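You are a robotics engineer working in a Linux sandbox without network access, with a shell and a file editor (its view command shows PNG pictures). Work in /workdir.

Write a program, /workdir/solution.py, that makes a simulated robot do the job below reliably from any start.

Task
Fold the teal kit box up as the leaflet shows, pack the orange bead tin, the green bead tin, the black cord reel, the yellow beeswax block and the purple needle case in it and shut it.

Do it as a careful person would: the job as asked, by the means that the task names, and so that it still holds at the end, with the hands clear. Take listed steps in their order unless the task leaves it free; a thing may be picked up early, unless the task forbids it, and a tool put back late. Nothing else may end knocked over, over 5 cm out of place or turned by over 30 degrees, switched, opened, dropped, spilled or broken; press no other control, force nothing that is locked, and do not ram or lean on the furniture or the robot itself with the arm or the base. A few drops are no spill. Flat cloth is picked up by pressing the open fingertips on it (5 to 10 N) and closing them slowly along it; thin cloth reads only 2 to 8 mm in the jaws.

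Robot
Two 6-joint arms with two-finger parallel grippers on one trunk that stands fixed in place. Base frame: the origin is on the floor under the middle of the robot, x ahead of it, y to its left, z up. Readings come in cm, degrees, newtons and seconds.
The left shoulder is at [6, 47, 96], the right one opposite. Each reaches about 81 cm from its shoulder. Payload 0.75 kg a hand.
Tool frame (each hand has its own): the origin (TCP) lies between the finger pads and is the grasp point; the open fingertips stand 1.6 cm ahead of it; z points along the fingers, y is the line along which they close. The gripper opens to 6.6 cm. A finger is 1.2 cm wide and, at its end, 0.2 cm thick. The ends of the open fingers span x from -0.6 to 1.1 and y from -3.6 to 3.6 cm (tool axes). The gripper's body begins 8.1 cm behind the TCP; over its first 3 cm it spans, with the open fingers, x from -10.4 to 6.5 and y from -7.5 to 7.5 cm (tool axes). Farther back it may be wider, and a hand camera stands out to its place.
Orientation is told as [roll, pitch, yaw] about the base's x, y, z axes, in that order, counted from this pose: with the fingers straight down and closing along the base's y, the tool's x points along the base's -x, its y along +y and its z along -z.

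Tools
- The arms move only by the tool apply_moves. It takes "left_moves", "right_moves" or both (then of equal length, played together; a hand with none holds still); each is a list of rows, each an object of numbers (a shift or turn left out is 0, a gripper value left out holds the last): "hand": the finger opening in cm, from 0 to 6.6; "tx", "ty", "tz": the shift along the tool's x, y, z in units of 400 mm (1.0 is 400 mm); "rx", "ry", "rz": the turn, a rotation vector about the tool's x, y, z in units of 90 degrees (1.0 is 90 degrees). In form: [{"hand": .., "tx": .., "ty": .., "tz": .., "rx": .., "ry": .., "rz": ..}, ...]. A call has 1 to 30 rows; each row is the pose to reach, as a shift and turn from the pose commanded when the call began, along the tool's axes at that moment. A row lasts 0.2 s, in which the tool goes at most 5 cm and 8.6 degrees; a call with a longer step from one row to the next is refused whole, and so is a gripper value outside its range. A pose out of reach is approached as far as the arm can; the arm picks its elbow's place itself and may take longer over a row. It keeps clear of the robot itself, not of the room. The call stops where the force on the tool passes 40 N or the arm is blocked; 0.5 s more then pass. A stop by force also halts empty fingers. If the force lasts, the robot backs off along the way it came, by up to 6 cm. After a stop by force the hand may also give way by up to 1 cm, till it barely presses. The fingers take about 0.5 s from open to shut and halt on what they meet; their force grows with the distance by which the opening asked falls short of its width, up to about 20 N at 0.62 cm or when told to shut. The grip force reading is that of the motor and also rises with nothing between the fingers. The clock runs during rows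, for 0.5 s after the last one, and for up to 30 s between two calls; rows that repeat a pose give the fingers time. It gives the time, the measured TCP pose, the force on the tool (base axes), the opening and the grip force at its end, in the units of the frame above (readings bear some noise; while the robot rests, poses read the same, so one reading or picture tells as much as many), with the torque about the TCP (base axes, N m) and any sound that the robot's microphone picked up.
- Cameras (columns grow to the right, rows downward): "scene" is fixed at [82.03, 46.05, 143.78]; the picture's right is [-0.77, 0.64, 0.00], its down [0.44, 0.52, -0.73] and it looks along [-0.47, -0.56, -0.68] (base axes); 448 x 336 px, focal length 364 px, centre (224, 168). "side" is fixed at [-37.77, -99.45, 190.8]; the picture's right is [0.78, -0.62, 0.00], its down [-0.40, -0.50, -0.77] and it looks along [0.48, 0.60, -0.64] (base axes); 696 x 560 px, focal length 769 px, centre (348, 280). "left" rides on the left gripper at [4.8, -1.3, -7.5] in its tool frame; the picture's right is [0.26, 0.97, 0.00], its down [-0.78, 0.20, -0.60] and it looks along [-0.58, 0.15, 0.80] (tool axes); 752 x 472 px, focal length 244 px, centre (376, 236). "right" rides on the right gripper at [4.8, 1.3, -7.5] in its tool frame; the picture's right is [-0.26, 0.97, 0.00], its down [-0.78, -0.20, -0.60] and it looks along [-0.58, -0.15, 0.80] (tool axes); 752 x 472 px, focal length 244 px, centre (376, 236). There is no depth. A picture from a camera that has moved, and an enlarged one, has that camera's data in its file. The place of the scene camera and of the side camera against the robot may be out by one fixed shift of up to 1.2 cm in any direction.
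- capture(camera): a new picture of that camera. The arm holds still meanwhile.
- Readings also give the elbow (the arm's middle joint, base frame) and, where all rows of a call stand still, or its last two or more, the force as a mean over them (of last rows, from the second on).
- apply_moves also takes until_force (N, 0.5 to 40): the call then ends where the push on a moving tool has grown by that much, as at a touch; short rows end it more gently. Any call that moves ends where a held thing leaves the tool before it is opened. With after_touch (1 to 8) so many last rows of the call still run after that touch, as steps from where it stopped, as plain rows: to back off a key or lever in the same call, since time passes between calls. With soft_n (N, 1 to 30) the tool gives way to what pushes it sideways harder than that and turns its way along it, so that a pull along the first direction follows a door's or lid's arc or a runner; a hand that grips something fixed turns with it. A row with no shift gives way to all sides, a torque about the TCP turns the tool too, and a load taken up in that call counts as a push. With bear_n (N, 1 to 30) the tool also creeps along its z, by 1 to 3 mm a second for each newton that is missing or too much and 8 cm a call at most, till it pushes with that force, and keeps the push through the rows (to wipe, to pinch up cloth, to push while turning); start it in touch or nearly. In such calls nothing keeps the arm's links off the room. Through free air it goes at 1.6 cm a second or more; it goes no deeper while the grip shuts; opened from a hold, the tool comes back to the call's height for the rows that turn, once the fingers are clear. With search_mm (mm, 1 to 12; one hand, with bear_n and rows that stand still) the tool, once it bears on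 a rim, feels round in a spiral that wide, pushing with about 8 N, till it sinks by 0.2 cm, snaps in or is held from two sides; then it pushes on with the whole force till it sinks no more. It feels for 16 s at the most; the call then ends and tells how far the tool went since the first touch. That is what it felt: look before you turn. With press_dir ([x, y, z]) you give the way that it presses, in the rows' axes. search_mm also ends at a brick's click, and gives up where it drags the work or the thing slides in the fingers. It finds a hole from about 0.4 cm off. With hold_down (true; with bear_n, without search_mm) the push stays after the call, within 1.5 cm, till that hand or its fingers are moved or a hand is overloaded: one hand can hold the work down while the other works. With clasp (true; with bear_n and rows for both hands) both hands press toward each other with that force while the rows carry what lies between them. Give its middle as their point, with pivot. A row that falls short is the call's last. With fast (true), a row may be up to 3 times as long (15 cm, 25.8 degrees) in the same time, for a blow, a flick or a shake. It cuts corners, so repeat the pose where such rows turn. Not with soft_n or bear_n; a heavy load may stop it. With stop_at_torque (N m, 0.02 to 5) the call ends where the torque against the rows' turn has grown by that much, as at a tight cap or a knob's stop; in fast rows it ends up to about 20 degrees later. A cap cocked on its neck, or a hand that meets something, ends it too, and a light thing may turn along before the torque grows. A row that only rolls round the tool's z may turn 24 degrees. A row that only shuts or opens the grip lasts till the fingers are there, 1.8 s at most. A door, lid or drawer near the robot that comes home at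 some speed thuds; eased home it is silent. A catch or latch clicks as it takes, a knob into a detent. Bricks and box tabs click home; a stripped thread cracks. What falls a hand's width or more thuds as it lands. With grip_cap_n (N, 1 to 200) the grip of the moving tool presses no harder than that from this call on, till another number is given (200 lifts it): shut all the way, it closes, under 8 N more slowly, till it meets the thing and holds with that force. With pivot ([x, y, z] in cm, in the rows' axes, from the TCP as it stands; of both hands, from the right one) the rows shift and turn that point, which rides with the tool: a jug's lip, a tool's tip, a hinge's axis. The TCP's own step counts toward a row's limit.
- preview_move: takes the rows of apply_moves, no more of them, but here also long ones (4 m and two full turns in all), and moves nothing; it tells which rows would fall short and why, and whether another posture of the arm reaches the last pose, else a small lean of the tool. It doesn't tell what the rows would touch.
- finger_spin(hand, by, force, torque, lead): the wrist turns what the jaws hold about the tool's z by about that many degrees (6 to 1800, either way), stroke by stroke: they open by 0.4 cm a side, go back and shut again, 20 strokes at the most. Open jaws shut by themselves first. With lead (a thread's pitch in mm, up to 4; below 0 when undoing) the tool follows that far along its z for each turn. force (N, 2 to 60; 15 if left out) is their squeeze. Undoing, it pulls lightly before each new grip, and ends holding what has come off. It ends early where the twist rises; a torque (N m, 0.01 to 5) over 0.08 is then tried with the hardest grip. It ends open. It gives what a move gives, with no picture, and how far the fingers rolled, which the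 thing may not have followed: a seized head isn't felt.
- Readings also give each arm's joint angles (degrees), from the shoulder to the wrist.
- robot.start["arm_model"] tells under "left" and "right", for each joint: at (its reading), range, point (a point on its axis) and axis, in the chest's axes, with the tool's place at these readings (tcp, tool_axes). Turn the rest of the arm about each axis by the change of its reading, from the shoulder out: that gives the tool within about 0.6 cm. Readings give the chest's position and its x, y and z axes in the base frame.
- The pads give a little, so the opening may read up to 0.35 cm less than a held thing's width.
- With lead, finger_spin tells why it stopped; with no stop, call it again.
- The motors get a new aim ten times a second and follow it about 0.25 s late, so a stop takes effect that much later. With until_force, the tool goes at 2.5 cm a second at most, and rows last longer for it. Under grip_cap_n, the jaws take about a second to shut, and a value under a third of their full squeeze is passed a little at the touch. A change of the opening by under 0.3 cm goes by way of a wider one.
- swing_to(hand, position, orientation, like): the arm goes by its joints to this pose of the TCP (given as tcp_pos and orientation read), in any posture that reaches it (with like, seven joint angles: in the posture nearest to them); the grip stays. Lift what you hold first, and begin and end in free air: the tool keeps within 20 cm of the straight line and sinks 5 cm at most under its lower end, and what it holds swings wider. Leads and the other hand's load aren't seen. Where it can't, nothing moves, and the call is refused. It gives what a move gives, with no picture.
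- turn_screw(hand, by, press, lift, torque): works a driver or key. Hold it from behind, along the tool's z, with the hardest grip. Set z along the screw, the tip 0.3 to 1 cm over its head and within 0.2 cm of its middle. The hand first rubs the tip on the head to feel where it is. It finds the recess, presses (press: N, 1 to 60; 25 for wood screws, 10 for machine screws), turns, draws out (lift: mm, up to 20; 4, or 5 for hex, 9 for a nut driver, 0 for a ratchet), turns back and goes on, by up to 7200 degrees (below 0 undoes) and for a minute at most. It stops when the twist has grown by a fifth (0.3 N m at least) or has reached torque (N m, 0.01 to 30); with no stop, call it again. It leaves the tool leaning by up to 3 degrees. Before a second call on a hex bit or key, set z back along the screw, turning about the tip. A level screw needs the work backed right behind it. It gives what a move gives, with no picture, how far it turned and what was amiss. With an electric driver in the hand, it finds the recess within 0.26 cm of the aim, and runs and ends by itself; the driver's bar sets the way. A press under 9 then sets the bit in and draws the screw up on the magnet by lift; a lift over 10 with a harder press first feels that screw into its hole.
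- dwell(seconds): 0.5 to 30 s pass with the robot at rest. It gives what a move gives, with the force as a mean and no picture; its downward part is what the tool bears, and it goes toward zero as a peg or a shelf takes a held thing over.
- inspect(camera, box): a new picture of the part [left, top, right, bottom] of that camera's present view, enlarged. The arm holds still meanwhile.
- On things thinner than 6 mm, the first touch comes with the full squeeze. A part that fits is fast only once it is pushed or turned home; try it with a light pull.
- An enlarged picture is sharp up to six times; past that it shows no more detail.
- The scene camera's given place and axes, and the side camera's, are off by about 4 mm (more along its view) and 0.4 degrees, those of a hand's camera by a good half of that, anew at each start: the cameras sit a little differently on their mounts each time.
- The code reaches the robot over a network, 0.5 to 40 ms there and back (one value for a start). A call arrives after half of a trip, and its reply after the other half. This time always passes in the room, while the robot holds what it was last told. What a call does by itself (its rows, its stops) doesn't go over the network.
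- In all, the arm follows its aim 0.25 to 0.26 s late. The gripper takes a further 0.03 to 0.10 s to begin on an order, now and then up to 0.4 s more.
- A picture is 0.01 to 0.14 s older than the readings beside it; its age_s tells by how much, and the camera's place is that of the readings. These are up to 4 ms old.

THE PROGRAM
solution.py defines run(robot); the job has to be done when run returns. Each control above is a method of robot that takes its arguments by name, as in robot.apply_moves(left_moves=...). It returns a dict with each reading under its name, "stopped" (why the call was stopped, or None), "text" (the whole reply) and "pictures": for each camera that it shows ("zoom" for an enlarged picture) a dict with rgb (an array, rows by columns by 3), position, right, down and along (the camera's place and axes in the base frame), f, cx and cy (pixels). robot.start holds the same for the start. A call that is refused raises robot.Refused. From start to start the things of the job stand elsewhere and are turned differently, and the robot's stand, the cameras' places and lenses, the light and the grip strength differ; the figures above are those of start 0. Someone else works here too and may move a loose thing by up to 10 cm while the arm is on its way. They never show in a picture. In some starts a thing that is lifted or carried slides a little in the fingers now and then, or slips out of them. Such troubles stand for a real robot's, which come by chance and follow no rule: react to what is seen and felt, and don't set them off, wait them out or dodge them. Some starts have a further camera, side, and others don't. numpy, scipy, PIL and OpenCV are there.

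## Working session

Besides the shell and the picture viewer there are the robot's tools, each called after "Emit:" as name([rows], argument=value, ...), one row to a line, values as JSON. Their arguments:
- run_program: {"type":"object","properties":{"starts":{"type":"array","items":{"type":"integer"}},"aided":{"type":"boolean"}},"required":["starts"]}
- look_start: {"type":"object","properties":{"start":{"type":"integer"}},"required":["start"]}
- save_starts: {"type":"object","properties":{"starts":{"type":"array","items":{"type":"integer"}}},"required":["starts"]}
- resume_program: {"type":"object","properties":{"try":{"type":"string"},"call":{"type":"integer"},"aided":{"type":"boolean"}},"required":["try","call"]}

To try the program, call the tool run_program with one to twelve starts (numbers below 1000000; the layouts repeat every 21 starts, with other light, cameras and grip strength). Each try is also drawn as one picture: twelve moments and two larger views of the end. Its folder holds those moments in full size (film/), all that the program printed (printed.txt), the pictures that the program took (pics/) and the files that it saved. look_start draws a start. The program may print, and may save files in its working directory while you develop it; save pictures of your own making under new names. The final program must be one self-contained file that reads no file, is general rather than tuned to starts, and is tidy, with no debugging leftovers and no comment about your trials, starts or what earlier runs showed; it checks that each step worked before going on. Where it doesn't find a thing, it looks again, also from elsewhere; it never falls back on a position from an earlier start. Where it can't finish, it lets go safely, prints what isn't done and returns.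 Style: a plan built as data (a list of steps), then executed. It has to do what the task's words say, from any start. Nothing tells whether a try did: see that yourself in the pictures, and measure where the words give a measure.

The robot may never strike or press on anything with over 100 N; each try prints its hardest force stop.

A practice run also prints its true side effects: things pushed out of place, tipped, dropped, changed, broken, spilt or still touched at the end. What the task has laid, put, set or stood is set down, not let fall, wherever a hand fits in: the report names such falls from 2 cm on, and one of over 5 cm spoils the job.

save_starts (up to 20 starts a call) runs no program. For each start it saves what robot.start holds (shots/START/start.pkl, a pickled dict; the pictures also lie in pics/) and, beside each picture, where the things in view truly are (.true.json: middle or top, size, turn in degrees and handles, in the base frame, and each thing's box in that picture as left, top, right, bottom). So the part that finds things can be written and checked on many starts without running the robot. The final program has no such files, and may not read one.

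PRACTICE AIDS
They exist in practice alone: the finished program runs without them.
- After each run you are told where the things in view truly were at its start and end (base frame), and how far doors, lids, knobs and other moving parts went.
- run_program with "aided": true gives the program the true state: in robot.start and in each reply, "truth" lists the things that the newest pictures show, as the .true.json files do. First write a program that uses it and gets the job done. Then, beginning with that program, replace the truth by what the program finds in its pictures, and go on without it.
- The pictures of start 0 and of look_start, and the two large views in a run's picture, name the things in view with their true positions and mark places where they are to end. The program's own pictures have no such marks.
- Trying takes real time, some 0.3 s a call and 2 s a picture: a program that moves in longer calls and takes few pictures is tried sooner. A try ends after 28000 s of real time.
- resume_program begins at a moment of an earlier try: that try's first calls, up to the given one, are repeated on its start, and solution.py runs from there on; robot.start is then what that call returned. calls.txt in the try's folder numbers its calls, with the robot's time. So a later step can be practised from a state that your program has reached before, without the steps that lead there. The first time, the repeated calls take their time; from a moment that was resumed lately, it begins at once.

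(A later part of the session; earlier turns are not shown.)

```bash
cd /workdir && cat src/e_job.py
```

```text
# ---------------------------------------------------------------- where the box can stand

GRID = np.mgrid[28:59:2, -2:47:2, -180:180:10]
PLACES = GRID.reshape(3, -1).T.astype(float)
PARKS = {'left': Way(np.array([28.0, 48, 108]), FINGERS_DOWN, ZERO),
         'right': Way(np.array([30.0, -46, 108]), FINGERS_DOWN, ZERO)}


def grid_links():
    """Pairs of neighbouring places, and how far the card shifts and turns between them."""
    cells, links = np.indices(GRID.shape[1:]).reshape(3, -1).T, []
    for step in np.mgrid[-1:2, -1:2, -1:2].reshape(3, -1).T[14:]:
        ends = cells + step
        ends[:, 2] %= GRID.shape[3]
        keep = np.flatnonzero(np.all((ends >= 0) & (ends < GRID.shape[1:]), 1))
        links.append((keep, np.ravel_multi_index(ends[keep].T, GRID.shape[1:]), np.tile(step * [2, 2, 2.5], (len(keep), 1))))
    return [np.concatenate(part) for part in zip(*links)]


LINKS = grid_links()


BALANCE, SLUGGISHNESS = np.array([0, 4.5]), 170
WORKPLACE = np.array([38.0, 12.0])
LEANS = (0, -12, 12, -24, 24, -35, 35, -43, 43)


def handles(box):
    """Ways to take hold of the box at the origin: pinching a raised side, or pressing on the flat card."""
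    pinches, spots = [], [BALANCE]
    for side, sign in (('left', -1), ('right', 1)):
        if box[side + ' side'] > 45:
            spot = along_card((2.8, box[side + ' side']), face=0)
            pinches += [Way(on_table(((8.65 + spot[0]) * sign, 1), spot[1]), aim_tool(-UP, X * flip), grip=0) for flip in (1, -1)]
        elif box[side + ' side'] < 8:
            spots += [(10.7 * sign, -8.6), (10.7 * sign, 8.4)]
    return pinches + [Way(on_table(spot, CARD), aim_tool(-UP, Y * flip), grip=0.8)
                      for spot in spots for flip in (1, -1) if len(pinches) < 4]


def trailing(hold):
    """The links that flat card follows when it is dragged by one spot, and so trails behind it."""
    first, _, step = LINKS
    spot, spin = hold.point[:2], np.radians(step[:, 2] * 4)
    lever = spot - BALANCE
    arm = (lever @ [1, 1j]) * np.exp(1j * (np.radians(PLACES[first, 2]) + spin / 2))
    swing = np.imag(np.conj(arm) * (step[:, :2] @ [1, 1j])) + spin * (lever @ spot)
    return abs(swing / (lever @ lever + SLUGGISHNESS) - spin) < 0.035


# ---------------------------------------------------------------- the job

class Job:
    """What is known about the box, the things and the room, and the moves that all tasks share."""

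    def __init__(self, robot):
        self.robot, self.room = robot, Room()
        self.left, self.right = self.arms = Arm(robot, 'left'), Arm(robot, 'right')
        self.left.other, self.right.other = self.right, self.left
        self.box, self.things, self.views, self.maps = None, {}, [], {}
        self.parked, self.stuck, self.astray = set(), set(), set()
        self.active = self.left

    def note(self, *values):
        pass

    # ------------------------------------------------------------ getting about

    def travel(self, arm, way, alone=True):
        """Goes by the joints to a waypoint in free air, over the lowest arch that clears everything."""
        other = arm.other
        if alone and other.side not in self.parked:
            self.travel(other, PARKS[other.side], alone=False)
            self.parked.add(other.side)
        self.parked.discard(arm.side)
        self.active = arm
        first, last, routes = arm.joints, inverse(arm.side, way.tcp, way.rot)[0], []
        for before, after in ((0, 0), (0, 7), (7, 0), (7, 7), (0, 16), (16, 0), (16, 16), (28, 28)):
            corners = [first, first - np.radians(before) * np.eye(6)[1], last - np.radians(after) * np.eye(6)[1], last]
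            poses = [forward(arm.side, q)[:2] for q in densify(corners, 0.16)]
            room = self.room.clearance(arm.side, *map(np.array, zip(*poses)), self.box)
            spare = min(0, room.min() - min(2, room[0], room[-1]) + 0.3)
            routes.append((spare, [corners[i] for i, lift in ((1, before), (2, after)) if lift]))
            if spare == 0:
                break
        for q in max(routes, key=lambda route: route[0])[1]:
            arm.swing(Way(*forward(arm.side, q)[:2], ZERO))
        arm.swing(way._replace(grip=None, force=ZERO))

    def let_go(self):
        """Opens both hands where they are and draws them back clear of the box."""
        top = self.box.points(EDGES)[:, 2].max() - TABLE if self.box else 0
        for arm in self.arms[::-1]:
            for _ in range(2 * (arm.side not in self.parked)):
                try:
                    arm.rise(arm.way.point[2] - TABLE + 1.2)
                    arm.move(arm.way.shifted(-5 * arm.way.rot[:, 2]))
                    arm.rise(max(12, top + 4))
                    break
                except Trouble:
                    continue

    # ------------------------------------------------------------ looking

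    def shoot(self, arm, points=None):
        if arm.width < WIDE - 0.2:
            arm.move(arm.way.opened(WIDE), hold=1)
        if points is None:
            return View(self.robot.capture(camera=arm.side)['pictures'][arm.side], arm)
        return View(self.robot.inspect(camera=arm.side, box=zoom_box(arm, points))['pictures']['zoom'], arm)

    def visit(self, lookouts, score):
        """Goes to the best lookout that the arm finds a way to."""
        for _ in range(4):
            best = score.argmax()
            try:
                self.travel(lookouts.arm, lookouts.way(best))
                return best
            except Trouble:
                score = score - 9 * (norm(lookouts.joints - lookouts.joints[best], axis=1) < 0.5)
        raise Trouble(f'the {lookouts.arm.side} hand gets to no place to look from')

    def scan(self, arm, area, views, count):
        """Adds pictures until each point of an area has been seen twice from nearby, or for `count` times."""
        spots = area[np.linspace(0, len(area) - 1, 9).astype(int)]
        lookouts = Lookouts(arm, self.room, self.box, spots, (32, 42), (0, 22))
        sees = lookouts.sees(area) & (norm(area - lookouts.eyes[:, None], axis=2) < 48)
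        for _ in range(count):
            seen = sum((np.isfinite(view.colours(area[None])[0, :, 0]) & (norm(area - view.eye, axis=1) < 48)
                        for view in views), np.zeros(len(area)))
            gain = sees @ np.clip(2 - seen, 0, 2) ** 2 / len(area)
            if gain.max() < 0.04:
                break
            self.visit(lookouts, gain - 0.02 * lookouts.effort)
            views.append(self.shoot(arm))

    @staticmethod
    def match_blank(guesses, view):
        """The best fit of the flat blank to one picture whose camera may be well off."""
        fits = []
        for guess in guesses:
            box = refine(guess, [view], guess.state, FLAT_DOUBT, (2.5, 1.6, 0.8, 0.4, 0.2, 0.15), wobble=LOOSE_CAMERA)[0]
            found, due = agreement(box, [view])
            fits.append((found.sum() - 0.4 * due.sum(), found.sum() / max(due.sum(), 60), box, view.match(box, 0.15)))
            view.wobble = np.zeros(6)
            view.pose_camera()
        return max(fits, key=lambda fit: fit[0])[1:]

    def find_blank(self):
        """Finds the flat blank, from high above the table."""
        area = grid_points((22, -10), (11, 15), 4, 0).reshape(-1, 3)
        lookouts = Lookouts(self.left, self.room, None, [on_table((43, y)) for y in (6, 16, 26)], (48,), (0, 15, 25))
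        score = lookouts.sees(area).mean(1) - 0.1 * lookouts.effort
        for _ in range(5):
            used = self.visit(lookouts, score)
            view, scene = self.shoot(self.left), View(self.robot.capture(camera='scene')['pictures']['scene'])
            guesses = search(Box([42, 18] + [0] * (STATE - 2)), [view, scene], 20)
            share, box, match = self.match_blank([fine for guess in guesses for fine in search(guess, [view], 4, 0)], view)
            if share > 0.65:
                return box, match
            score -= 0.5 * (norm(lookouts.joints - lookouts.joints[used], axis=1) < 1)
        raise Trouble("the flat box isn't to be seen")

    def calibrate(self):
        """Learns the arms' zero errors and the cameras' seats from varied pictures of the blank."""
        self.box, first = self.find_blank()
        matches, points = [first], self.box.points(EDGES[::12])
        spots = [self.box.at(x, y) for x, y in ((0, 5), (-9, -6), (9, -6), (-8, 17), (8, 17))]
        for arm, distances, slants in ((self.left, (22, 30), (0, 20, 35)), (self.right, (24, 32, 42), (0, 20, 35, 50))):
            lookouts = Lookouts(arm, self.room, self.box, spots, distances, slants)
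            worth = lookouts.sees(points).mean(1) / norm(lookouts.eyes - points.mean(0), axis=1)
            novelty, chosen = np.full(len(worth), 2.0), []
            for _ in range(7):
                chosen.append((worth * novelty).argmax())
                novelty = np.minimum(novelty, norm((lookouts.joints - lookouts.joints[chosen[-1]]) * [2, 2, 2, 1.3, 1.6, 0.6], axis=1))
            for i in sorted(chosen, key=lambda i: -lookouts.joints[i, 5] * np.sign(arm.joints[5])):
                self.visit(lookouts, -norm(lookouts.joints - lookouts.joints[i], axis=1))
                view = self.shoot(arm)
                share, _, match = self.match_blank(search(self.box, [view], 8, 10), view)
                matches += [match] * int(share > 0.6)
            if sum(match.view.arm is arm for match in matches) < 3:
                raise Trouble(f"the {arm.side} hand's camera doesn't make out the box")
        for scale in (3, 1, 0.3, 0.08):
            self.box = adjust(self.box, matches, self.box.state, FLAT_DOUBT, scale, arms=self.arms)[0]
        for arm in self.arms:
            arm.take_stock()
        self.views = [match.view for match in matches]

    def survey(self):
        """Calibrates, maps the table and finds the five things."""
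        self.calibrate()
        self.scan(self.right, grid_points((25, -26), (11, 11), 4, 0).reshape(-1, 3), self.views, 4)
        self.scan(self.left, grid_points((28, 18), (12, 10), 4, 0).reshape(-1, 3), self.views, 2)
        self.room.chart(self.views, self.box)
        self.spot(THINGS, self.views)
        for thing in THINGS:
            if thing not in self.things:
                self.seek(thing)
        self.room.rightmost = min(place[1] for place in self.things.values())

    def spot(self, things, views, slack=0):
        """Tells which of these things show in the pictures, and notes where if they are more than `slack` off."""
        top = TopView(views, MAP_POINTS + UP * 1.9, self.room.bare(self.box))
        spots = {thing: spot for thing in things if (spot := spot_thing(thing, top, self.room.usable)) is not None}
        for thing, spot in spots.items():
            if norm(spot - self.things.get(thing, ZERO)[:2]) > slack:
                like = top.like(thing) * (norm(top.points[..., :2] - spot, axis=2) < thing.radius + 0.3)
                offsets = (top.points[..., :2] - spot) @ [1, 1j]
                self.things[thing] = np.array([*spot, np.degrees(np.angle(np.sum(like * offsets ** 2))) / 2])
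        return list(spots)

    def seek(self, thing):
        """Looks for a thing round where it was last seen, then all over the table."""
        last_seen = [place[:2] for other, place in self.things.items() if other is thing]
        for middle in last_seen + [(42, -10), (42, 12), (42, 32), (38, 52)]:
            views = []
            area = grid_points(np.subtract(middle, 16), (9, 9), 4, 0).reshape(-1, 3)
            self.scan(self.left if middle[1] > 5 else self.right, area[(area[:, 0] > 22) & (area[:, 0] < 66)], views, 3)
            if views and self.spot([thing], views):
                return
        raise Trouble(f"the {thing.name} isn't to be found")

    def look(self, expected=None, looks=1):
        """Fits the model to new pictures; the creases that were worked on may be far from what is expected."""
        expected = expected or {}
        prior = self.box.folded(expected)
        for _ in range(3):
            if self.look_near(prior, list(expected), looks):
                return
            views = [self.views[-1], View(self.robot.capture(camera='scene')['pictures']['scene'])]
            guesses = [fine for guess in search(prior, views, 24, count=4) for fine in search(guess, views[:1], 4, 10, 1)]
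            fits = [fit_box(guess, views[:1], self.doubt(guess, list(expected)))[0] for guess in guesses]
            prior = prior.moved(max(fits, key=lambda fit: merit(fit, views[:1])).place)
        raise Trouble("the box can't be made out")

    @staticmethod
    def doubt(box, worked, bent=3):
        """How far each part of the state may be off."""
        doubt = {name: bent if box[name] > 20 else 3 if abs(box[name]) > 0.5 or bent > 3 else 0.05 for name in NAMES[1:]}
        doubt.update({name: (40, 9)[name == 'inner wall'] for name in worked})
        if box['front wall'] > UPRIGHT:
            doubt.update({name: 1 for name in LOCKED if name != 'front wall' or name not in worked})
        return np.array([3, 3, 10, *doubt.values()], float)

    def look_near(self, prior, worked, looks):
        """Takes pictures of where the box should be until the model fits them; False if it never does."""
        moved = CARRIED[EDGE_PANEL][:, [NAMES.index(name) for name in worked]].any(1)
        outline, focus = prior.points(EDGES[::10]), prior.points(EDGES[moved | ~moved.any()][::4])
        lookouts = Lookouts(self.left, self.room, prior, [outline.mean(0), (outline.mean(0) + focus.mean(0)) / 2], (30, 37), (0, 17, 32))
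        score = (lookouts.sees(outline).mean(1) + lookouts.sees(focus).mean(1) - 0.07 * lookouts.effort
                 - 0.006 * norm(lookouts.eyes - focus.mean(0), axis=1) - 0.5 * lookouts.sights[:, 2])
        self.views = []
        for count in range(4):
            used = self.visit(lookouts, score)
            score -= 0.6 * (lookouts.sights @ lookouts.sights[used] > cos(26))
            self.views = self.views[-2:] + [self.shoot(self.left, outline if count < 2 else None)]
            fits = [fit_box(prior, self.views, self.doubt(prior, worked))]
            if fits[0][2] < 0.8:
                fits += [fit_box(guess, self.views, self.doubt(prior, worked, (3, 9)[count > 1]))
                         for start in [prior] + [self.box] * (count > 0) for guess in search(start, self.views, 12, 30, 1)]
            box, spread, share = max(fits, key=lambda fit: merit(fit[0], self.views))
            self.note('look', count, share, spread[[SLOT[name] for name in worked]])
            sharp = all(spread[SLOT[name]] < 1.2 + 2 * count for name in worked if name in SEEN_WELL)
            if share > 0.8 - 0.07 * count and sharp and count + 1 >= looks:
                self.update(box.folded(LOCKED) if box['front wall'] > UPRIGHT else box)
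                return True
        return False

    def update(self, box):
        """Takes a new state of the box; what is packed goes along with it."""
        for thing in filter(self.inside, self.things):
< truncated lines 274-325 >
...          length = norm(step * [1, 1, 2 if hold.grip else 1], axis=1) * (1 + (arm is self.right))
            links.append((first + k * count, last + k * count, length * (toll[first] + toll[last]) / 4))
            cells = np.flatnonzero(held[:-1])
            links.append((cells + k * count, cells + len(holds) * count, np.full(len(cells), 22.0)))
            if held[-1] and here[cells].min() < 4:
                starts.append(k * count + cells[here[cells].argmin()])
        if not starts:
            raise Trouble('the box is out of reach')
        first, last, cost = (np.concatenate(part) for part in zip(*links))
        graph = sparse.csr_matrix((cost, (first, last)), shape=(count * (len(holds) + 1),) * 2)
        costs, sources, _ = csgraph.dijkstra(graph, False, starts, return_predecessors=True, min_only=True)
        worth, still = np.zeros(count), np.ones(count, bool)
        for i, task in enumerate(tasks[:7]):
            if task not in self.maps:
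                self.maps[task] = np.minimum(self.fitness(task, box, PLACES).max(0), self.room.gap_at(box, PLACES) + 0.5)
            still &= self.maps[task] > (1.2 if i else 0.8)
            worth += still * (22 + 3 * np.minimum(self.maps[task], 3)) * bool(task.course(box, 1))
            box = box.folded(task.outcome)
        worth += (14 * np.minimum(self.maps[tasks[0]], 3) - 1e4 * (self.maps[tasks[0]] <= 0.8) - 3 * toll
                  - 18 * self.crowding(self.workspace(tasks[0]), PLACES))
        totals = costs - np.tile(worth, len(holds) + 1)
        nodes = [totals.argmin()]
        if totals[nodes[0]] > 5e3:
            raise Trouble(f'there is no room to work on the {tasks[0].name}')
        while sources[nodes[0]] >= 0:
            nodes.insert(0, sources[nodes[0]])
        self.note('route', PLACES[nodes[-1] % count], self.maps[tasks[0]][nodes[-1] % count], costs[nodes[-1]], len({node // count for node in nodes}))
        holds_used, cells = np.divmod(nodes, count)
        return *holds[holds_used[0]], PLACES[cells[np.cumprod(holds_used == holds_used[0]) > 0]], PLACES[cells]

    def slide(self, arm, hold, places):
        """Slides the box through places."""
        first = hold.placed(self.box.place)
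        path = [hold.placed(place) for place in places[min(1, len(places) - 1):]]
        self.travel(arm, first.shifted(UP * 7))
        if hold.grip:
            arm.settle(first.shifted(UP * 1.2), within=0.3, tries=1)
            arm.move(first, step=0.5)
            arm.bear(first, press=7, hold=3)
            arm.bear(*path, press=7, hold=3)
            self.note('dragged', hold.point[:2], places[-1], path[-1].point - arm.where().point)
            arm.bear(path[-1].shifted((path[-1].point - arm.where().point) * [1, 1, 0]), press=7, hold=3)
            arm.way = arm.where()
        else:
            arm.move(first.shifted(UP * 4).opened(4.5), first.opened(4.5), hold=1)
            arm.move(first, hold=2)
            if arm.width < 0.08:
                return arm.rise(9)
            arm.move(*[way.shifted(UP * 0.15) for way in [first] + path], angle=7)
            arm.move(path[-1], hold=1)
            arm.move(path[-1].opened(4.5), hold=1)
        arm.rise(9)
        self.update(self.box.moved(places[-1]))

    def clear_away(self, task, places):
        """Puts aside what is in the way of the box at these places and of the task at the last; tells if anything was."""
        card, workspace = self.box.moved(ZERO).points(FACES), self.workspace(task)
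        uses = [(card, place) for place in places[2:]] + [(workspace, places[-1])]
        blocking = {thing: None for points, place in uses for thing, gap in self.gaps(points, place[None]).items() if gap < 0.9}
        taken = np.concatenate([points @ turn(UP * place[2]).T + place * [1, 1, 0] for points, place in [(card, self.box.place)] + uses])
        for thing in blocking:
            if thing in self.stuck:
                raise Trouble(f"the {thing.name} is in the box's way")
            spots = self.free_spots(thing, taken)
            spots[:, 3] += 0.5 * abs(norm(spots[:, :2] - WORKPLACE, axis=1) - task.ASIDE)
            self.note('aside', thing.name, len(spots))
            if not self.transfer(thing, spots, 0):
                self.stuck.add(thing)
        return bool(blocking)

    def make_ready(self, tasks):
        """Brings the box to a place where the first task can be done, and tells how to do it there."""
        task, self.stuck = tasks[0], set()
        for _ in range(14):
            if not self.ready(task):
                arm, hold, stretch, route = self.choose_route(tasks)
                if not self.clear_away(task, route):
                    self.slide(arm, hold, stretch)
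                    self.stuck = set()
            elif not self.clear_away(task, self.box.place[None]):
                return task.choices[self.fitness(task, self.box, self.box.place[None]).argmax()]
            self.look()
        raise Trouble(f"the box doesn't get to a place for the {task.name}")

    # ------------------------------------------------------------ moving the things

    def free_spots(self, thing, taken):
        """Places on the table for a thing, as rows of x, y, direction and cost."""
        spots = grid_points((29, self.room.rightmost), (13, int((66 - self.room.rightmost) / 2.5)), 2.5, 0).reshape(-1, 3)
        others = np.array([on_table(place) for other, place in self.things.items() if other is not thing])
        room = np.minimum.reduce([distance_to(spots, taken) - 1, distance_to(spots, others) - 1.5,
                                  lookup(self.room.to_clutter, spots) - 1]) - thing.radius
        return np.array([(x, y, angle, -min(spare, 4)) for (x, y, _), spare in zip(spots, room) if spare > 1.5
                         for angle in range(0, 360, 45)]).reshape(-1, 4)

    def onward(self, thing, spots, slots):
        """For each spot, the leeway with which a hand could take a thing on from there to one of its slots."""
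        best = np.full(len(spots), -9.0)
        for arm in self.arms:
            for closing, lean in ((closing, lean) for closing in (90, 270) for lean in LEANS):
                ways = [thing.grasp(closing, lean).shifted(UP * height) for height in (0, 7)]
                at_slot = self.room.leeway_at(arm.side, ways, slots).max()
                best = np.maximum(best, np.minimum(at_slot, self.room.leeway_at(arm.side, ways, spots)))
        return best.reshape(-1, 8).max(1).repeat(8) if thing.round else best

    def grasps(self, thing, arm):
        """Ways to grasp the thing where it lies, for the thing at the origin, each with its cost."""
        place, card, options = self.things[thing], KDTree(np.vstack([self.box.points(EDGES), self.box.points(FACES)])), []
        others = [(spot[:2], other.radius * 0.9) for other, spot in self.things.items() if other is not thing]
        for closing in range(0, 360, 15) if thing.round else (0, 65, 90, 115, 180, 245, 270, 295):
            for lean in LEANS:
                way = thing.grasp(closing, lean)
                spare = self.room.leeway_at(arm.side, [way, way.shifted(UP * 7)], place[None])[0]
                if spare > 0.4:
                    fingers = way.placed(place).tcp + finger_backs(way.grip) @ way.placed(place).rot.T
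                    room = min(card.query(fingers)[0].min() - 0.5, *[norm(fingers[:4, :2] - at, axis=1).min() - radius for at, radius in others])
                    awkward = closing % 180 != 90 and not thing.round
                    wall_between = card.query(np.linspace(fingers[4], fingers[6], 9))[0].min() < 0.7
                    options.append((abs(lean) / 8 + 4 * awkward + 3 * (abs(lean) > 40) + 30 * wall_between
                                    - min(spare, 2.5) - 4 * min(room, 1.2), closing, way))
        return options

    def low_path(self, arm, thing, first, last):
        """Waypoints, bowed round the shoulder, on which a held thing just clears the table, the other things and the card."""
        others = [(*place[:2], TABLE + 2.5, other.radius) for other, place in self.things.items() if other is not thing]
        obstacles = np.vstack([np.pad(self.box.points(EDGES), ((0, 0), (0, 1))), others])
        path = [first] + between(first, last, 2, 6)
        spokes = np.array([way.point - SHOULDER[arm.side] for way in path]) * [1, 1, 0]
        radii = norm(spokes, axis=1)
        path = [way.shifted(spoke * max(0, min(radii[0], radii[-1], 30) / radius - 1)) for way, spoke, radius in zip(path, spokes, radii)]
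        gaps = norm(np.array([way.point for way in path])[:, None, :2] - obstacles[:, :2], axis=2) - obstacles[:, 3]
        heights = obstacles[:, 2] - TABLE + 0.9 - 1.2 * np.maximum(0, gaps - thing.radius - 1.2)
        return [way.shifted(UP * max(1.3, height)).opened(0) for way, height in zip(path, heights.max(1))]

    def choose_transfer(self, thing, targets, floor):
        """The arm, the grasp and the target for the cheapest way of moving a thing to one of the targets."""
        options, passable, place = [], [], self.things[thing]
        for arm in self.arms:
            enough = len(options) + (900 if floor else 70)
            for cost, closing, way in sorted(self.grasps(thing, arm), key=lambda option: option[0]):
                if len(options) > enough:
                    break
                places = targets[:, :3] - UP * (closing + 90) * thing.round
                spare = self.room.leeway_at(arm.side, [way, way.shifted(UP * 6)], places)
                costs = cost + targets[:, 3] - np.minimum(spare, 2.5) + abs(wrap(places[:, 2] - place[2])) / 120
                if thing.round or closing % 180 == 90 or not floor:
                    options += [(costs[i] + (arm is self.right), arm, way, places[i]) for i in np.argsort(costs) if spare[i] > 0.4][:6]
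        for cost, arm, way, target in sorted(options, key=lambda option: option[0])[:150]:
            path = self.low_path(arm, thing, way.placed(place), way.placed(target))
            height = max(each.point[2] for each in path) - way.point[2]
            room = self.room.clearance(arm.side, np.array([w.tcp for w in path]), np.array([w.rot for w in path]), self.box, 0)
            if room.min() > -0.1 and height < 7.5:
                passable.append((cost + height, arm, way, target))
                if len(passable) > 11:
                    break
        return min(passable, key=lambda option: option[0])[1:] if passable else None

    def transfer(self, thing, targets, floor):
        """Moves a thing to the best of some targets; False if no hand can get it to any of them."""
        for count in range(5):
            choice = len(targets) and (self.choose_transfer(thing, targets, floor) or self.choose_transfer(thing, targets[::23], floor))
            if not choice:
                return False
            arm, way, target = choice
            before = self.things[thing]
            self.travel(arm, way.placed(before).shifted(UP * 7))
            view = self.shoot(arm)
            seen = measure_thing(thing, view, before[:2], self.room.bare(self.box))
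            self.note('measured', arm.side, before, seen, target)
            if seen is None:
                in_view = self.spot([thing], [view])
                if not in_view:
                    self.seek(thing)
                if not (in_view and count):
                    continue
                seen = self.things[thing]
            seen[2] = before[2] + wrap(seen[2] - before[2], 90) * (not thing.round)
            self.things[thing] = seen
            if norm(seen[:2] - before[:2]) < 1.5 and abs(seen[2] - before[2]) < 20:
                break
        else:
            raise Trouble(f"the {thing.name} can't be made out")
        self.astray.add(thing)
        self.carry(arm, thing, way.placed(self.things[thing]), way.placed(target), floor)
        self.astray.remove(thing)
        self.things[thing] = target.copy()
        return True

    def carry(self, arm, thing, pick, put, floor):
        """Picks a thing up, carries it low and sets it down on a floor."""
        path, put = self.low_path(arm, thing, pick, put), put.shifted(UP * floor)
        arm.settle(pick.shifted(UP * 2.6), within=0.15)
        arm.move(pick, step=1, hold=1)
        arm.move(pick.opened(0), hold=3, grip_cap_n=12)
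        width, top = arm.width, np.argmax([way.point[2] for way in path]) + 1
        short = np.clip(arm.where().point[2] - pick.point[2], 0, 0.6)
        path = [way.shifted(UP * short) for way in path]
        for ways in ([], path[:1], path[1:top], path[top:]):
            if ways:
                arm.settle(*ways, within=0.2, tries=2, step=3.3)
            self.note('carry', arm.width, short, arm.where().point - arm.way.point, max([0] + [way.point[2] - pick.point[2] for way in ways]))
            if not min(thing.width, thing.height) - 0.6 < arm.width < thing.length + 0.6:
                raise Trouble(f"the {thing.name} isn't in the hand")
        arm.move(put.opened(0), step=1, hold=2)
        arm.move(put.opened(width + 0.9), hold=2, grip_cap_n=200)
        arm.move(put.shifted(UP * 6).opened(None))
        arm.rise(10)

    # ------------------------------------------------------------ carrying out the plan

    def attempt(self, tasks):
        """One go at the first of the tasks, and a look at what came of it."""
        task = tasks[0]
        try:
            choice = self.make_ready(tasks)
            expected = task.attempt(self, choice) or {}
        except Trouble as trouble:
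            print(f'{task.name}: {trouble}')
            self.let_go()
            expected = {}
        self.look({name: expected.get(name, self.box[name]) for name in task.outcome}, task.looks)
        while self.astray:
            self.seek(self.astray.pop())
        task.review(self)

    def carry_out(self, tasks, later):
        """Works on a step's tasks, the handiest first, until all are done."""
        tried = dict.fromkeys(tasks, 0)
        while pending := [task for task in tasks if not task.done(self)]:
            pending.sort(key=lambda task: (tried[task] // task.patience, not tried[task] % task.patience, not self.ready(task)))
            if tried[pending[0]] == pending[0].tries:
                raise Trouble(f"the {pending[0].name} doesn't stay as it should")
            tried[pending[0]] += 1
            self.attempt(pending + later)


FLAT_DOUBT = np.array([20, 20, 30] + [0.01] * (STATE - 3))
LOOSE_CAMERA = np.array([2, 2, 2, 0.06, 0.06, 0.06])
SEEN_WELL = [name for name in NAMES if name not in ('wall top', 'inner wall', 'flap')]


def run(robot):
    job, plan = Job(robot), make_plan()
    try:
        job.survey()
        while plan:
            job.carry_out(plan[0][1], [task for _, tasks in plan[1:] for task in tasks])
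            plan.pop(0)
    except Trouble as trouble:
        print(f'Stopped, because {trouble}. Not done: ' + '; '.join(text for text, _ in plan) + '.')
        job.let_go()
```

```bash
cd /workdir && sed -n 1,370p src/d_tasks.py
```

```text
# ---------------------------------------------------------------- the tasks

class Section:
    """The upright plane across a crease; a spot in it is (outward from the crease, above the table).

    At a positive tilt the hand leans inward and its outer finger is the higher one.
    `flip` is 1 or -1 and tells which way round the hand is turned.
    """

    def __init__(self, box, at, out, flip):
        self.box, self.origin, self.out, self.flip = box, box.at(*at), box.axes @ [*out, 0], flip

    def middle(self, spot, tilt, grip=None, press=0, offset=0):
        rot = turn(np.cross(self.out, UP) * tilt) @ aim_tool(-UP, -self.out * self.flip)
        return Way(self.origin + self.out * spot[0] + UP * spot[1], rot, TIPS + Y * self.flip * offset, grip, -UP * press)

    def inner(self, spot, tilt, width, press=0):
        return self.middle(spot, tilt, width, press, width / 2)

    def outer(self, spot, tilt, width, press=0):
        return self.middle(spot, tilt, width, press, -width / 2)

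    def astride(self, inner, outer, press=0):
        line = np.subtract(outer, inner)
        return self.middle(inner + line / 2, bearing(line), norm(line), press)

    def tips(self, arm):
        """Where the inner and the outer fingertip really are."""
        points = [arm.where(TIPS + Y * self.flip * side * arm.width / 2).point for side in (1, -1)]
        return (np.array(points) - self.origin) @ np.column_stack([self.out, UP])


def along_card(*links, face=CARD / 2):
    """The spot on the card's outer face at the end of (length, angle) links from a crease."""
    spot, direction = np.array([0, CARD / 2]), 0
    for length, angle in links:
        direction += angle
        spot = spot + length * heading(direction)
    return spot + face * heading(direction - 90)


SIDES = ('left', 'right')
UPRIGHT = 80  # only the tabs keep the front wall steeper than this
LOCKED = {'front wall': 89.5, 'wall top': 83, 'inner wall': 96,
          'left side': 89.5, 'right side': 89.5, 'left front ear': 90, 'right front ear': 90}


def sprung_back(peak):
    """The angle at which a crease comes to rest after it was bent this far."""
    return 0.58 * (peak - 13)


class Task:
    """Something to be done to the box, attempted until `done` holds for what the cameras show.

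    `course` gives, for each arm, the waypoints that decide where the box has to stand,
    and `outcome` the angles that the creases should have afterwards. Things in its way
    are put `ASIDE` so far from the middle of the workplace. Of its `tries`, `patience` are made
    in a row before the step's other tasks get a turn; each is judged by at least `looks` pictures.
    """
    choices, outcome, tries, patience, looks = (1, -1), {}, 4, 20, 1
    KEEP_FREE, ASIDE = np.zeros((0, 3)), 43

    def course(self, box, choice):
        return {}

    def review(self, job):
        """Follows up the look after an attempt."""


class Fold(Task):
    """Turns a panel up and well past its goal, so that it springs back to it.

    That takes up to three goes: cracking the flat crease, turning the panel over in a pinch,
    and pressing it down farther than a pinching hand can lean.
    """
    tries, SPAN, STEEP, PINCHED = 10, 6.2, 42, 132

    def __init__(self, name, at, out, length, peak, least):
        self.name, self.at, self.out, self.length = name, at, out, length
        self.peak, self.least, self.dwell = peak, least, 0
        self.spans = cycle((self.SPAN, self.SPAN, self.SPAN - 0.3))
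        self.outcome = {name: sprung_back(peak)}

    def angle(self, box):
        return sum(box[name] for name in self.outcome)

    def done(self, job):
        return self.angle(job.box) >= self.least

    def course(self, box, flip):
        section, length, pinched = Section(box, self.at, self.out, flip), self.length, min(self.peak, self.PINCHED)
        return {'left': [section.outer((length + 1, 8), -4, self.SPAN), section.outer((length + 1, 0.3), -22, 4),
                         section.outer((length + 0.5, 0), -4, self.SPAN), section.inner((length - self.SPAN, CARD), self.STEEP, 5.6),
                         section.outer(along_card((length - 1.6, pinched)), pinched - 90, 0.3),
                         *[section.inner((-4.8, CARD), self.STEEP, 2.5)] * (self.peak > pinched)]}

    def attempt(self, job, flip):
        section, angle = Section(job.box, self.at, self.out, flip), self.angle(job.box)
        if angle < 17:
            self.crack(job, section, angle)
            return {self.name: 27}
        if angle < 55 or self.peak <= self.PINCHED:
            peak = self.turn_over(job, section, angle)
        else:
            peak = self.press_over(job, section, angle)
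        if peak == self.peak:
            self.least, self.dwell = self.least - 2, min(30, self.dwell + 10)
        return {self.name: sprung_back(peak)}

    def crack(self, job, section, angle, margin=-0.45, squeeze=12):
        """The inner finger holds the card down; the outer one bears on the edge and levers it up."""
        arm, span = job.left, next(self.spans)
        edge = along_card((self.length, angle))[0]
        reach, tilt = edge + 0.6, -2.4
        job.travel(arm, section.outer((reach, 8), -4.5, span))
        arm.move(section.outer((reach, 1), -4.5, span))
        arm.move(section.outer((reach, 0.15), -4.5, span), step=0.4, hold=1)
        arm.bear(section.outer((reach, 0), -4.5, span), press=2, hold=2)
        for nudge in (1.2, 0.5, 0.5, 0.5):
            if section.tips(arm)[1, 0] < edge:
                break
            arm.bear(*[section.outer((reach - nudge * t, 0), -4.5, span) for t in (0.3, 0.6, 1)], press=2, hold=2)
            reach -= nudge
        pin = (reach - span, CARD)
        arm.bear(section.outer((reach, 0), -3.4, span), section.inner(pin, tilt, span), press=10, hold=1)
        for steepest in (14, self.STEEP) if angle < 6 else (self.STEEP,):
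            for _ in range(3):
                arm.bear(section.inner(pin, tilt, span), press=20, hold=3)
                step = np.diff(section.tips(arm)[:, 1])[0] + CARD - 0.02
                if abs(step) < 0.05:
                    break
                tilt -= np.clip(np.degrees(step / span), -1, 1)
            arm.bear(section.inner(pin, tilt, span).opened(edge + margin), press=20, hold=5, grip_cap_n=squeeze)
            job.note('shut', section.tips(arm))
            behind = span - self.length
            arm.bear(*[section.inner((pin[0], CARD + 0.2 * sin(max(t, 0))), t,
                                     behind * cos(t) + np.sqrt(self.length ** 2 - (behind * sin(t)) ** 2)).opened(None)
                       for t in (*(tilt + np.arange(0.7, 3, 0.7)), *np.arange(2, steepest + 2.5, 2.5))], press=20, hold=4)
            job.note('tilt', section.tips(arm))
            pin = (section.tips(arm)[0, 0], CARD)
            if steepest < self.STEEP:
                arm.bear(section.inner(pin, steepest, WIDE), section.inner(pin, tilt + 1, WIDE), press=20, hold=1)
                span = WIDE
        arm.bear(arm.way.opened(None), press=5, hold=3)
        arm.bear(*[section.inner(pin, self.STEEP, width) for width in np.linspace(arm.width, WIDE, 6)], press=5)
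        arm.rise(9)

    def turn_over(self, job, section, angle):
        """Scoops up the raised edge, pinches the panel, turns it and eases it back."""
        arm, edge, peak = job.left, along_card((self.length, angle)), min(self.peak, self.PINCHED)
        first = np.clip(angle + 35, 68, 90)
        low, tilt = max(0.3, edge[1] - 1.9 * sin(first)), first - 90
        hold_at = self.length - (edge[1] - low) / sin(first)
        scoop = (edge[0] - (edge[1] - low) / np.tan(np.radians(first - 5)) - 0.2, low)

        def pinched(at_angle, force):
            return section.outer(along_card((hold_at, at_angle)), at_angle - 90, 0.3, force).opened(0)

        job.travel(arm, section.outer(edge + (1.5, 6), tilt, 4))
        arm.move(section.outer((edge[0] + 1.2, edge[1] + 3), tilt, 4), section.outer((edge[0] + 1, low + 1.2), tilt, 4))
        arm.move(section.outer((edge[0] + 0.6, low), tilt, 4), section.outer(scoop, tilt, 4), step=0.4, hold=1)
        job.note('scoop', section.tips(arm))
        arm.move(*[section.outer(scoop, tilt, width) for width in (3.1, 2.2, 1.4)],
                 section.outer(np.add(scoop, (0, 0.2)), tilt, 1).opened(0), hold=1, grip_cap_n=200)
        job.note('grip', section.tips(arm))
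        arm.move(*[pinched(a, 3) for a in np.linspace(first, peak, 9)], hold=1)
        job.note('turned', section.tips(arm))
        if self.dwell and peak == self.peak:
            arm.wait(self.dwell)
        arm.move(*[pinched(a, 1) for a in np.linspace(peak, sprung_back(peak) + 8, 8)])
        arm.move(pinched(sprung_back(peak) + 8, 0).opened(4.5), hold=1)
        arm.rise(9)
        return peak

    def press_over(self, job, section, angle):
        """The inner finger holds the card down far behind the crease; the outer one closes on the panel."""
        arm, edge, peak = job.left, along_card((self.length, angle)), self.peak
        pin = (max(edge[0] + 0.3 - WIDE, -5), CARD)
        angles = np.linspace(angle, peak, 80)
        edges = np.array([along_card((self.length, a)) for a in angles]) - pin
        up_pad = np.interp(angles, [angle, angle + 30], [edges[0, 1], 1.2])
        tilts = np.minimum(self.STEEP, bearing(edges.T) - np.degrees(np.arcsin(up_pad / norm(edges, axis=1))))
        by_pad = np.sum(edges.T * (heading(tilts) - 0.087 * heading(tilts + 90)), 0)
        by_tip = np.sum(edges.T * heading(angles - 90), 0) / np.maximum(0.5, cos(angles - 90 - tilts))
        widths = np.where(angles > tilts + 85, np.maximum(by_pad, by_tip), by_pad)
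        rows = np.cumsum(np.maximum(abs(np.gradient(tilts)) / 2.5, abs(np.gradient(widths)) / 0.2))
        picks, narrowest = np.searchsorted(rows, np.arange(rows[-1], 0, -1)[::-1]), widths[-1] - 0.3
        grips = narrowest + np.floor(np.maximum(0, widths - 0.66 - narrowest) / GRIP_STEP) * GRIP_STEP

        above = section.outer((edge[0] + 0.6, 8), 0, WIDE)
        job.travel(arm, above)
        arm.move(above, section.outer((edge[0] + 0.6, 1.5), 0, WIDE))
        arm.move(section.inner((pin[0], 0.45), 0, WIDE), step=0.5, hold=1)
        arm.bear(section.inner(pin, 0, WIDE), press=18, hold=3)
        arm.bear(section.inner(pin, 0, widths[0]).opened(grips[0]), press=18, hold=1, grip_cap_n=18)
        job.note('shut', section.tips(arm))
        arm.bear(*[section.inner((pin[0], CARD + 0.2 * sin(tilts[i])), tilts[i], widths[i]).opened(grips[i]) for i in picks],
                 press=18, hold=4)
        job.note('stroke', widths[-1], section.tips(arm))
        if self.dwell:
            arm.wait(self.dwell)
        pin = (section.tips(arm)[0, 0], CARD)
        arm.bear(arm.way.opened(None), press=10, hold=2)
        arm.bear(*[section.inner(pin, tilts[-1], width) for width in np.arange(WIDE, arm.width, -0.6)[::-1]],
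                 section.inner(pin, 12, WIDE), press=10, hold=1)
        arm.rise(9)
        return peak


class WallTop(Fold):
    """Works the crease above the front wall, as only its spring drives the tabs into their slots later.

    The inner wall's own crease has to stay stiff for that. So the panel is never pinched but pressed over
    by its edge, and that is squeezed no harder than it takes to keep it on the finger.
    """
    tries, PINCHED, pressed, squeeze = 20, 70, False, 8

    def __init__(self):
        super().__init__('wall top', (0, -10.7), (0, -1), 4.8, 122, 51)
        self.outcome = {'wall top': 56, 'inner wall': 0}

    def attempt(self, job, flip):
        section, angle = Section(job.box, self.at, self.out, flip), max(0, self.angle(job.box))
        self.pressed = angle > (33 if self.pressed else 25)
        if self.pressed:
            self.press_over(job, section, angle)
            self.least -= angle > 42
            return self.outcome
        if angle > 12:
            self.crack(job, section, angle, -0.1, min(self.squeeze - 2, 8))
        else:
            self.crack(job, section, angle, 0.3, self.squeeze)
        self.squeeze = min(12, self.squeeze + 0.6)
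        return {'wall top': 10 + angle, 'inner wall': 0}


class Ear(Task):
    """One fingertip stands on the base like a compass's point; the other sweeps the ear in.

    A row of `SWEEP` is the second finger's direction and distance from the first, and the hand's lean and tilt.
    """
    tries, PIVOT, STEPS = 7, (1.7, -4.0), (5.1, 0.48, 5, 4.1)
    SWEEP = [(136, 6.6, -16, 9), (105, 6.6, -16, 9), (80, 6.6, 3, 10), (76, 6.2, 6, 10), (66, 5.0, 13, 9),
             (56, 3.7, 16, 9), (43, 2.0, 18, 8), (27, 0.6, 20, -4)]

    def __init__(self, side, end, least=73, dwell=0):
        self.name, self.least, self.dwell, self.sweep = f'{side} {end} ear', least, dwell, np.array(self.SWEEP)
        self.corner = np.array([-1 if side == 'left' else 1, -1 if end == 'front' else 1])
        self.outcome = {self.name: least + 4}

    def done(self, job):
        return job.box[self.name] >= self.least

    def ways(self, box, flip):
        inward, onward = box.axes @ X * -self.corner[0], box.axes @ Y * self.corner[1]
        pivot = box.at(*self.corner * (8.65, 6.1)) + inward * self.PIVOT[0] + onward * self.PIVOT[1]
        ways = []
        for angle, width, lean, tilt in densify(self.sweep, self.STEPS):
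            out, ahead = inward * cos(angle) + onward * sin(angle), inward * sin(angle) - onward * cos(angle)
            rot = turn(np.cross(out, UP) * tilt) @ turn(np.cross(UP, ahead) * lean) @ aim_tool(-UP, -out * flip)
            ways.append(Way(pivot + UP * (0.3 + 0.6 * abs(sin(lean))), rot, TIPS + Y * flip * width / 2, width))
        return ways

    def course(self, box, flip):
        ways = self.ways(box, flip)
        return {'left': [ways[0].shifted(UP * 8), *ways[::6], ways[-1]]}

    def attempt(self, job, flip):
        angle = job.box[self.name]
        return self.turn_in(job, self.ways(job.box, flip)[0 if angle < 15 else min(10, int(angle / 9)):])

    def turn_in(self, job, ways):
        arm = job.left
        job.travel(arm, ways[0].shifted(UP * 8))
        arm.settle(ways[0].shifted(UP * 1.2), within=0.25, tries=1)
        arm.move(ways[0], step=0.6, hold=1)
        arm.bear(ways[0], press=20, hold=3)
        job.note('down', (arm.where(ways[0].tip).point - ways[0].point) @ job.box.axes)
        arm.bear(*ways[1:], press=20, hold=2)
        job.note('swept', (arm.where(ways[-1].tip).point - ways[-1].point) @ job.box.axes)
        if self.dwell:
            arm.wait(self.dwell)
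        arm.bear(*ways[:-13:-1], press=14)
        arm.rise(9)
        self.least, self.dwell = self.least - 1.5, min(30, self.dwell + 12)
        return self.outcome


class BackEar(Ear):
    """Takes a back ear farther in than a right angle, as it would jam on the rising back wall otherwise.

    This needs the sides held fast by the front wall. The compass's point stands out of the ear's way.
    """
    PIVOT, STEPS = (3.2, -4.7), (3, 0.35, 5, 2)
    SWEEP = [(100, 6.6, 0, 3), (97, 4.9, 0, 7), (94, 4.0, 0, 8), (100, 3.25, 0, 8), (112, 2.85, 0, 8), (124, 2.5, 0, 8)]

    def __init__(self, side, least=87):
        super().__init__(side, 'back', least, 10)

    def attempt(self, job, flip):
        ways = self.ways(job.box, flip)
        self.sweep[-1, 0] = min(138, self.sweep[-1, 0] + 5)
        return self.turn_in(job, ways)


class SteadiedTask(Task):
    """Work for the left hand at a crease, while the right hand holds the box down from the other end."""

    def hold(self, box):
        along = box.axes @ [0, sin(self.SLANT), -cos(self.SLANT)]
        rot = max((aim_tool(along, box.axes @ X * flip) for flip in (1, -1)), key=lambda rot: rot[2, 0])
        return Way(box.at(*self.HOLD_AT), rot, TIPS - X * 0.6, 3.5)

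    def section(self, box, flip):
        return Section(box, self.CREASE, (0, np.sign(self.CREASE[1])), flip)

    @staticmethod
    def near(hold):
        return hold.shifted(UP * 4 - 3 * hold.rot[:, 2])

    def course(self, box, flip):
        hold = self.hold(box)
        return {'right': [self.near(hold), hold], 'left': self.left_course(self.section(box, flip))}

    def attempt(self, job, flip):
        hold = self.hold(job.box)
        job.travel(job.right, self.near(hold))
        if not self.take_hold(job, job.right, hold):
            raise Trouble('the right hand finds no hold on the box')
        expected = self.work(job, self.section(job.box, flip))
        self.leave(job)
        return expected or self.outcome

    def take_hold(self, job, arm, hold):
        for _ in range(3):
            arm.settle(hold.shifted(UP * 0.8), within=0.08, tries=4)
            arm.move(hold.pushing(-UP * self.PRESS), hold=2)
            job.note('hold', arm.where(hold.tip).point - hold.point, arm.load)
            if arm.where(hold.tip).point[2] > hold.point[2] - 0.8:
                return True
            arm.move(hold.shifted(UP * 0.8))
            hold = hold.shifted(job.box.axes @ Y * 0.45)
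        return False

    @staticmethod
    def leave(job, aside=0):
        """Takes the right hand off the box, if it is still there."""
        hold = job.right.way.pushing(ZERO)
        if job.right.way.force.any():
            clear = hold.shifted(UP * 1.2 - 5 * hold.rot[:, 2])
            job.right.move(hold.shifted(UP * 0.8), clear, clear.shifted(np.array([0.3, -1, 0.2]) * aside), step=4)


class FrontTask(SteadiedTask):
    CREASE, HOLD_AT, SLANT, PRESS = (0, -6.4), (0, 3.9, CARD), -38, 13
    CHAIN = ('front wall', 'wall top', 'inner wall')


class RaiseFront(FrontTask):
    """Lifts the front wall by the inner wall, which stands up from its edge, till a fingertip fits under it."""
    name, outcome, tries = 'front wall', {'front wall': 30}, 5

    def done(self, job):
        return job.box['front wall'] > 19

    @staticmethod
    def pinch(section, wall, top, total, at=2.4, grip=0):
```

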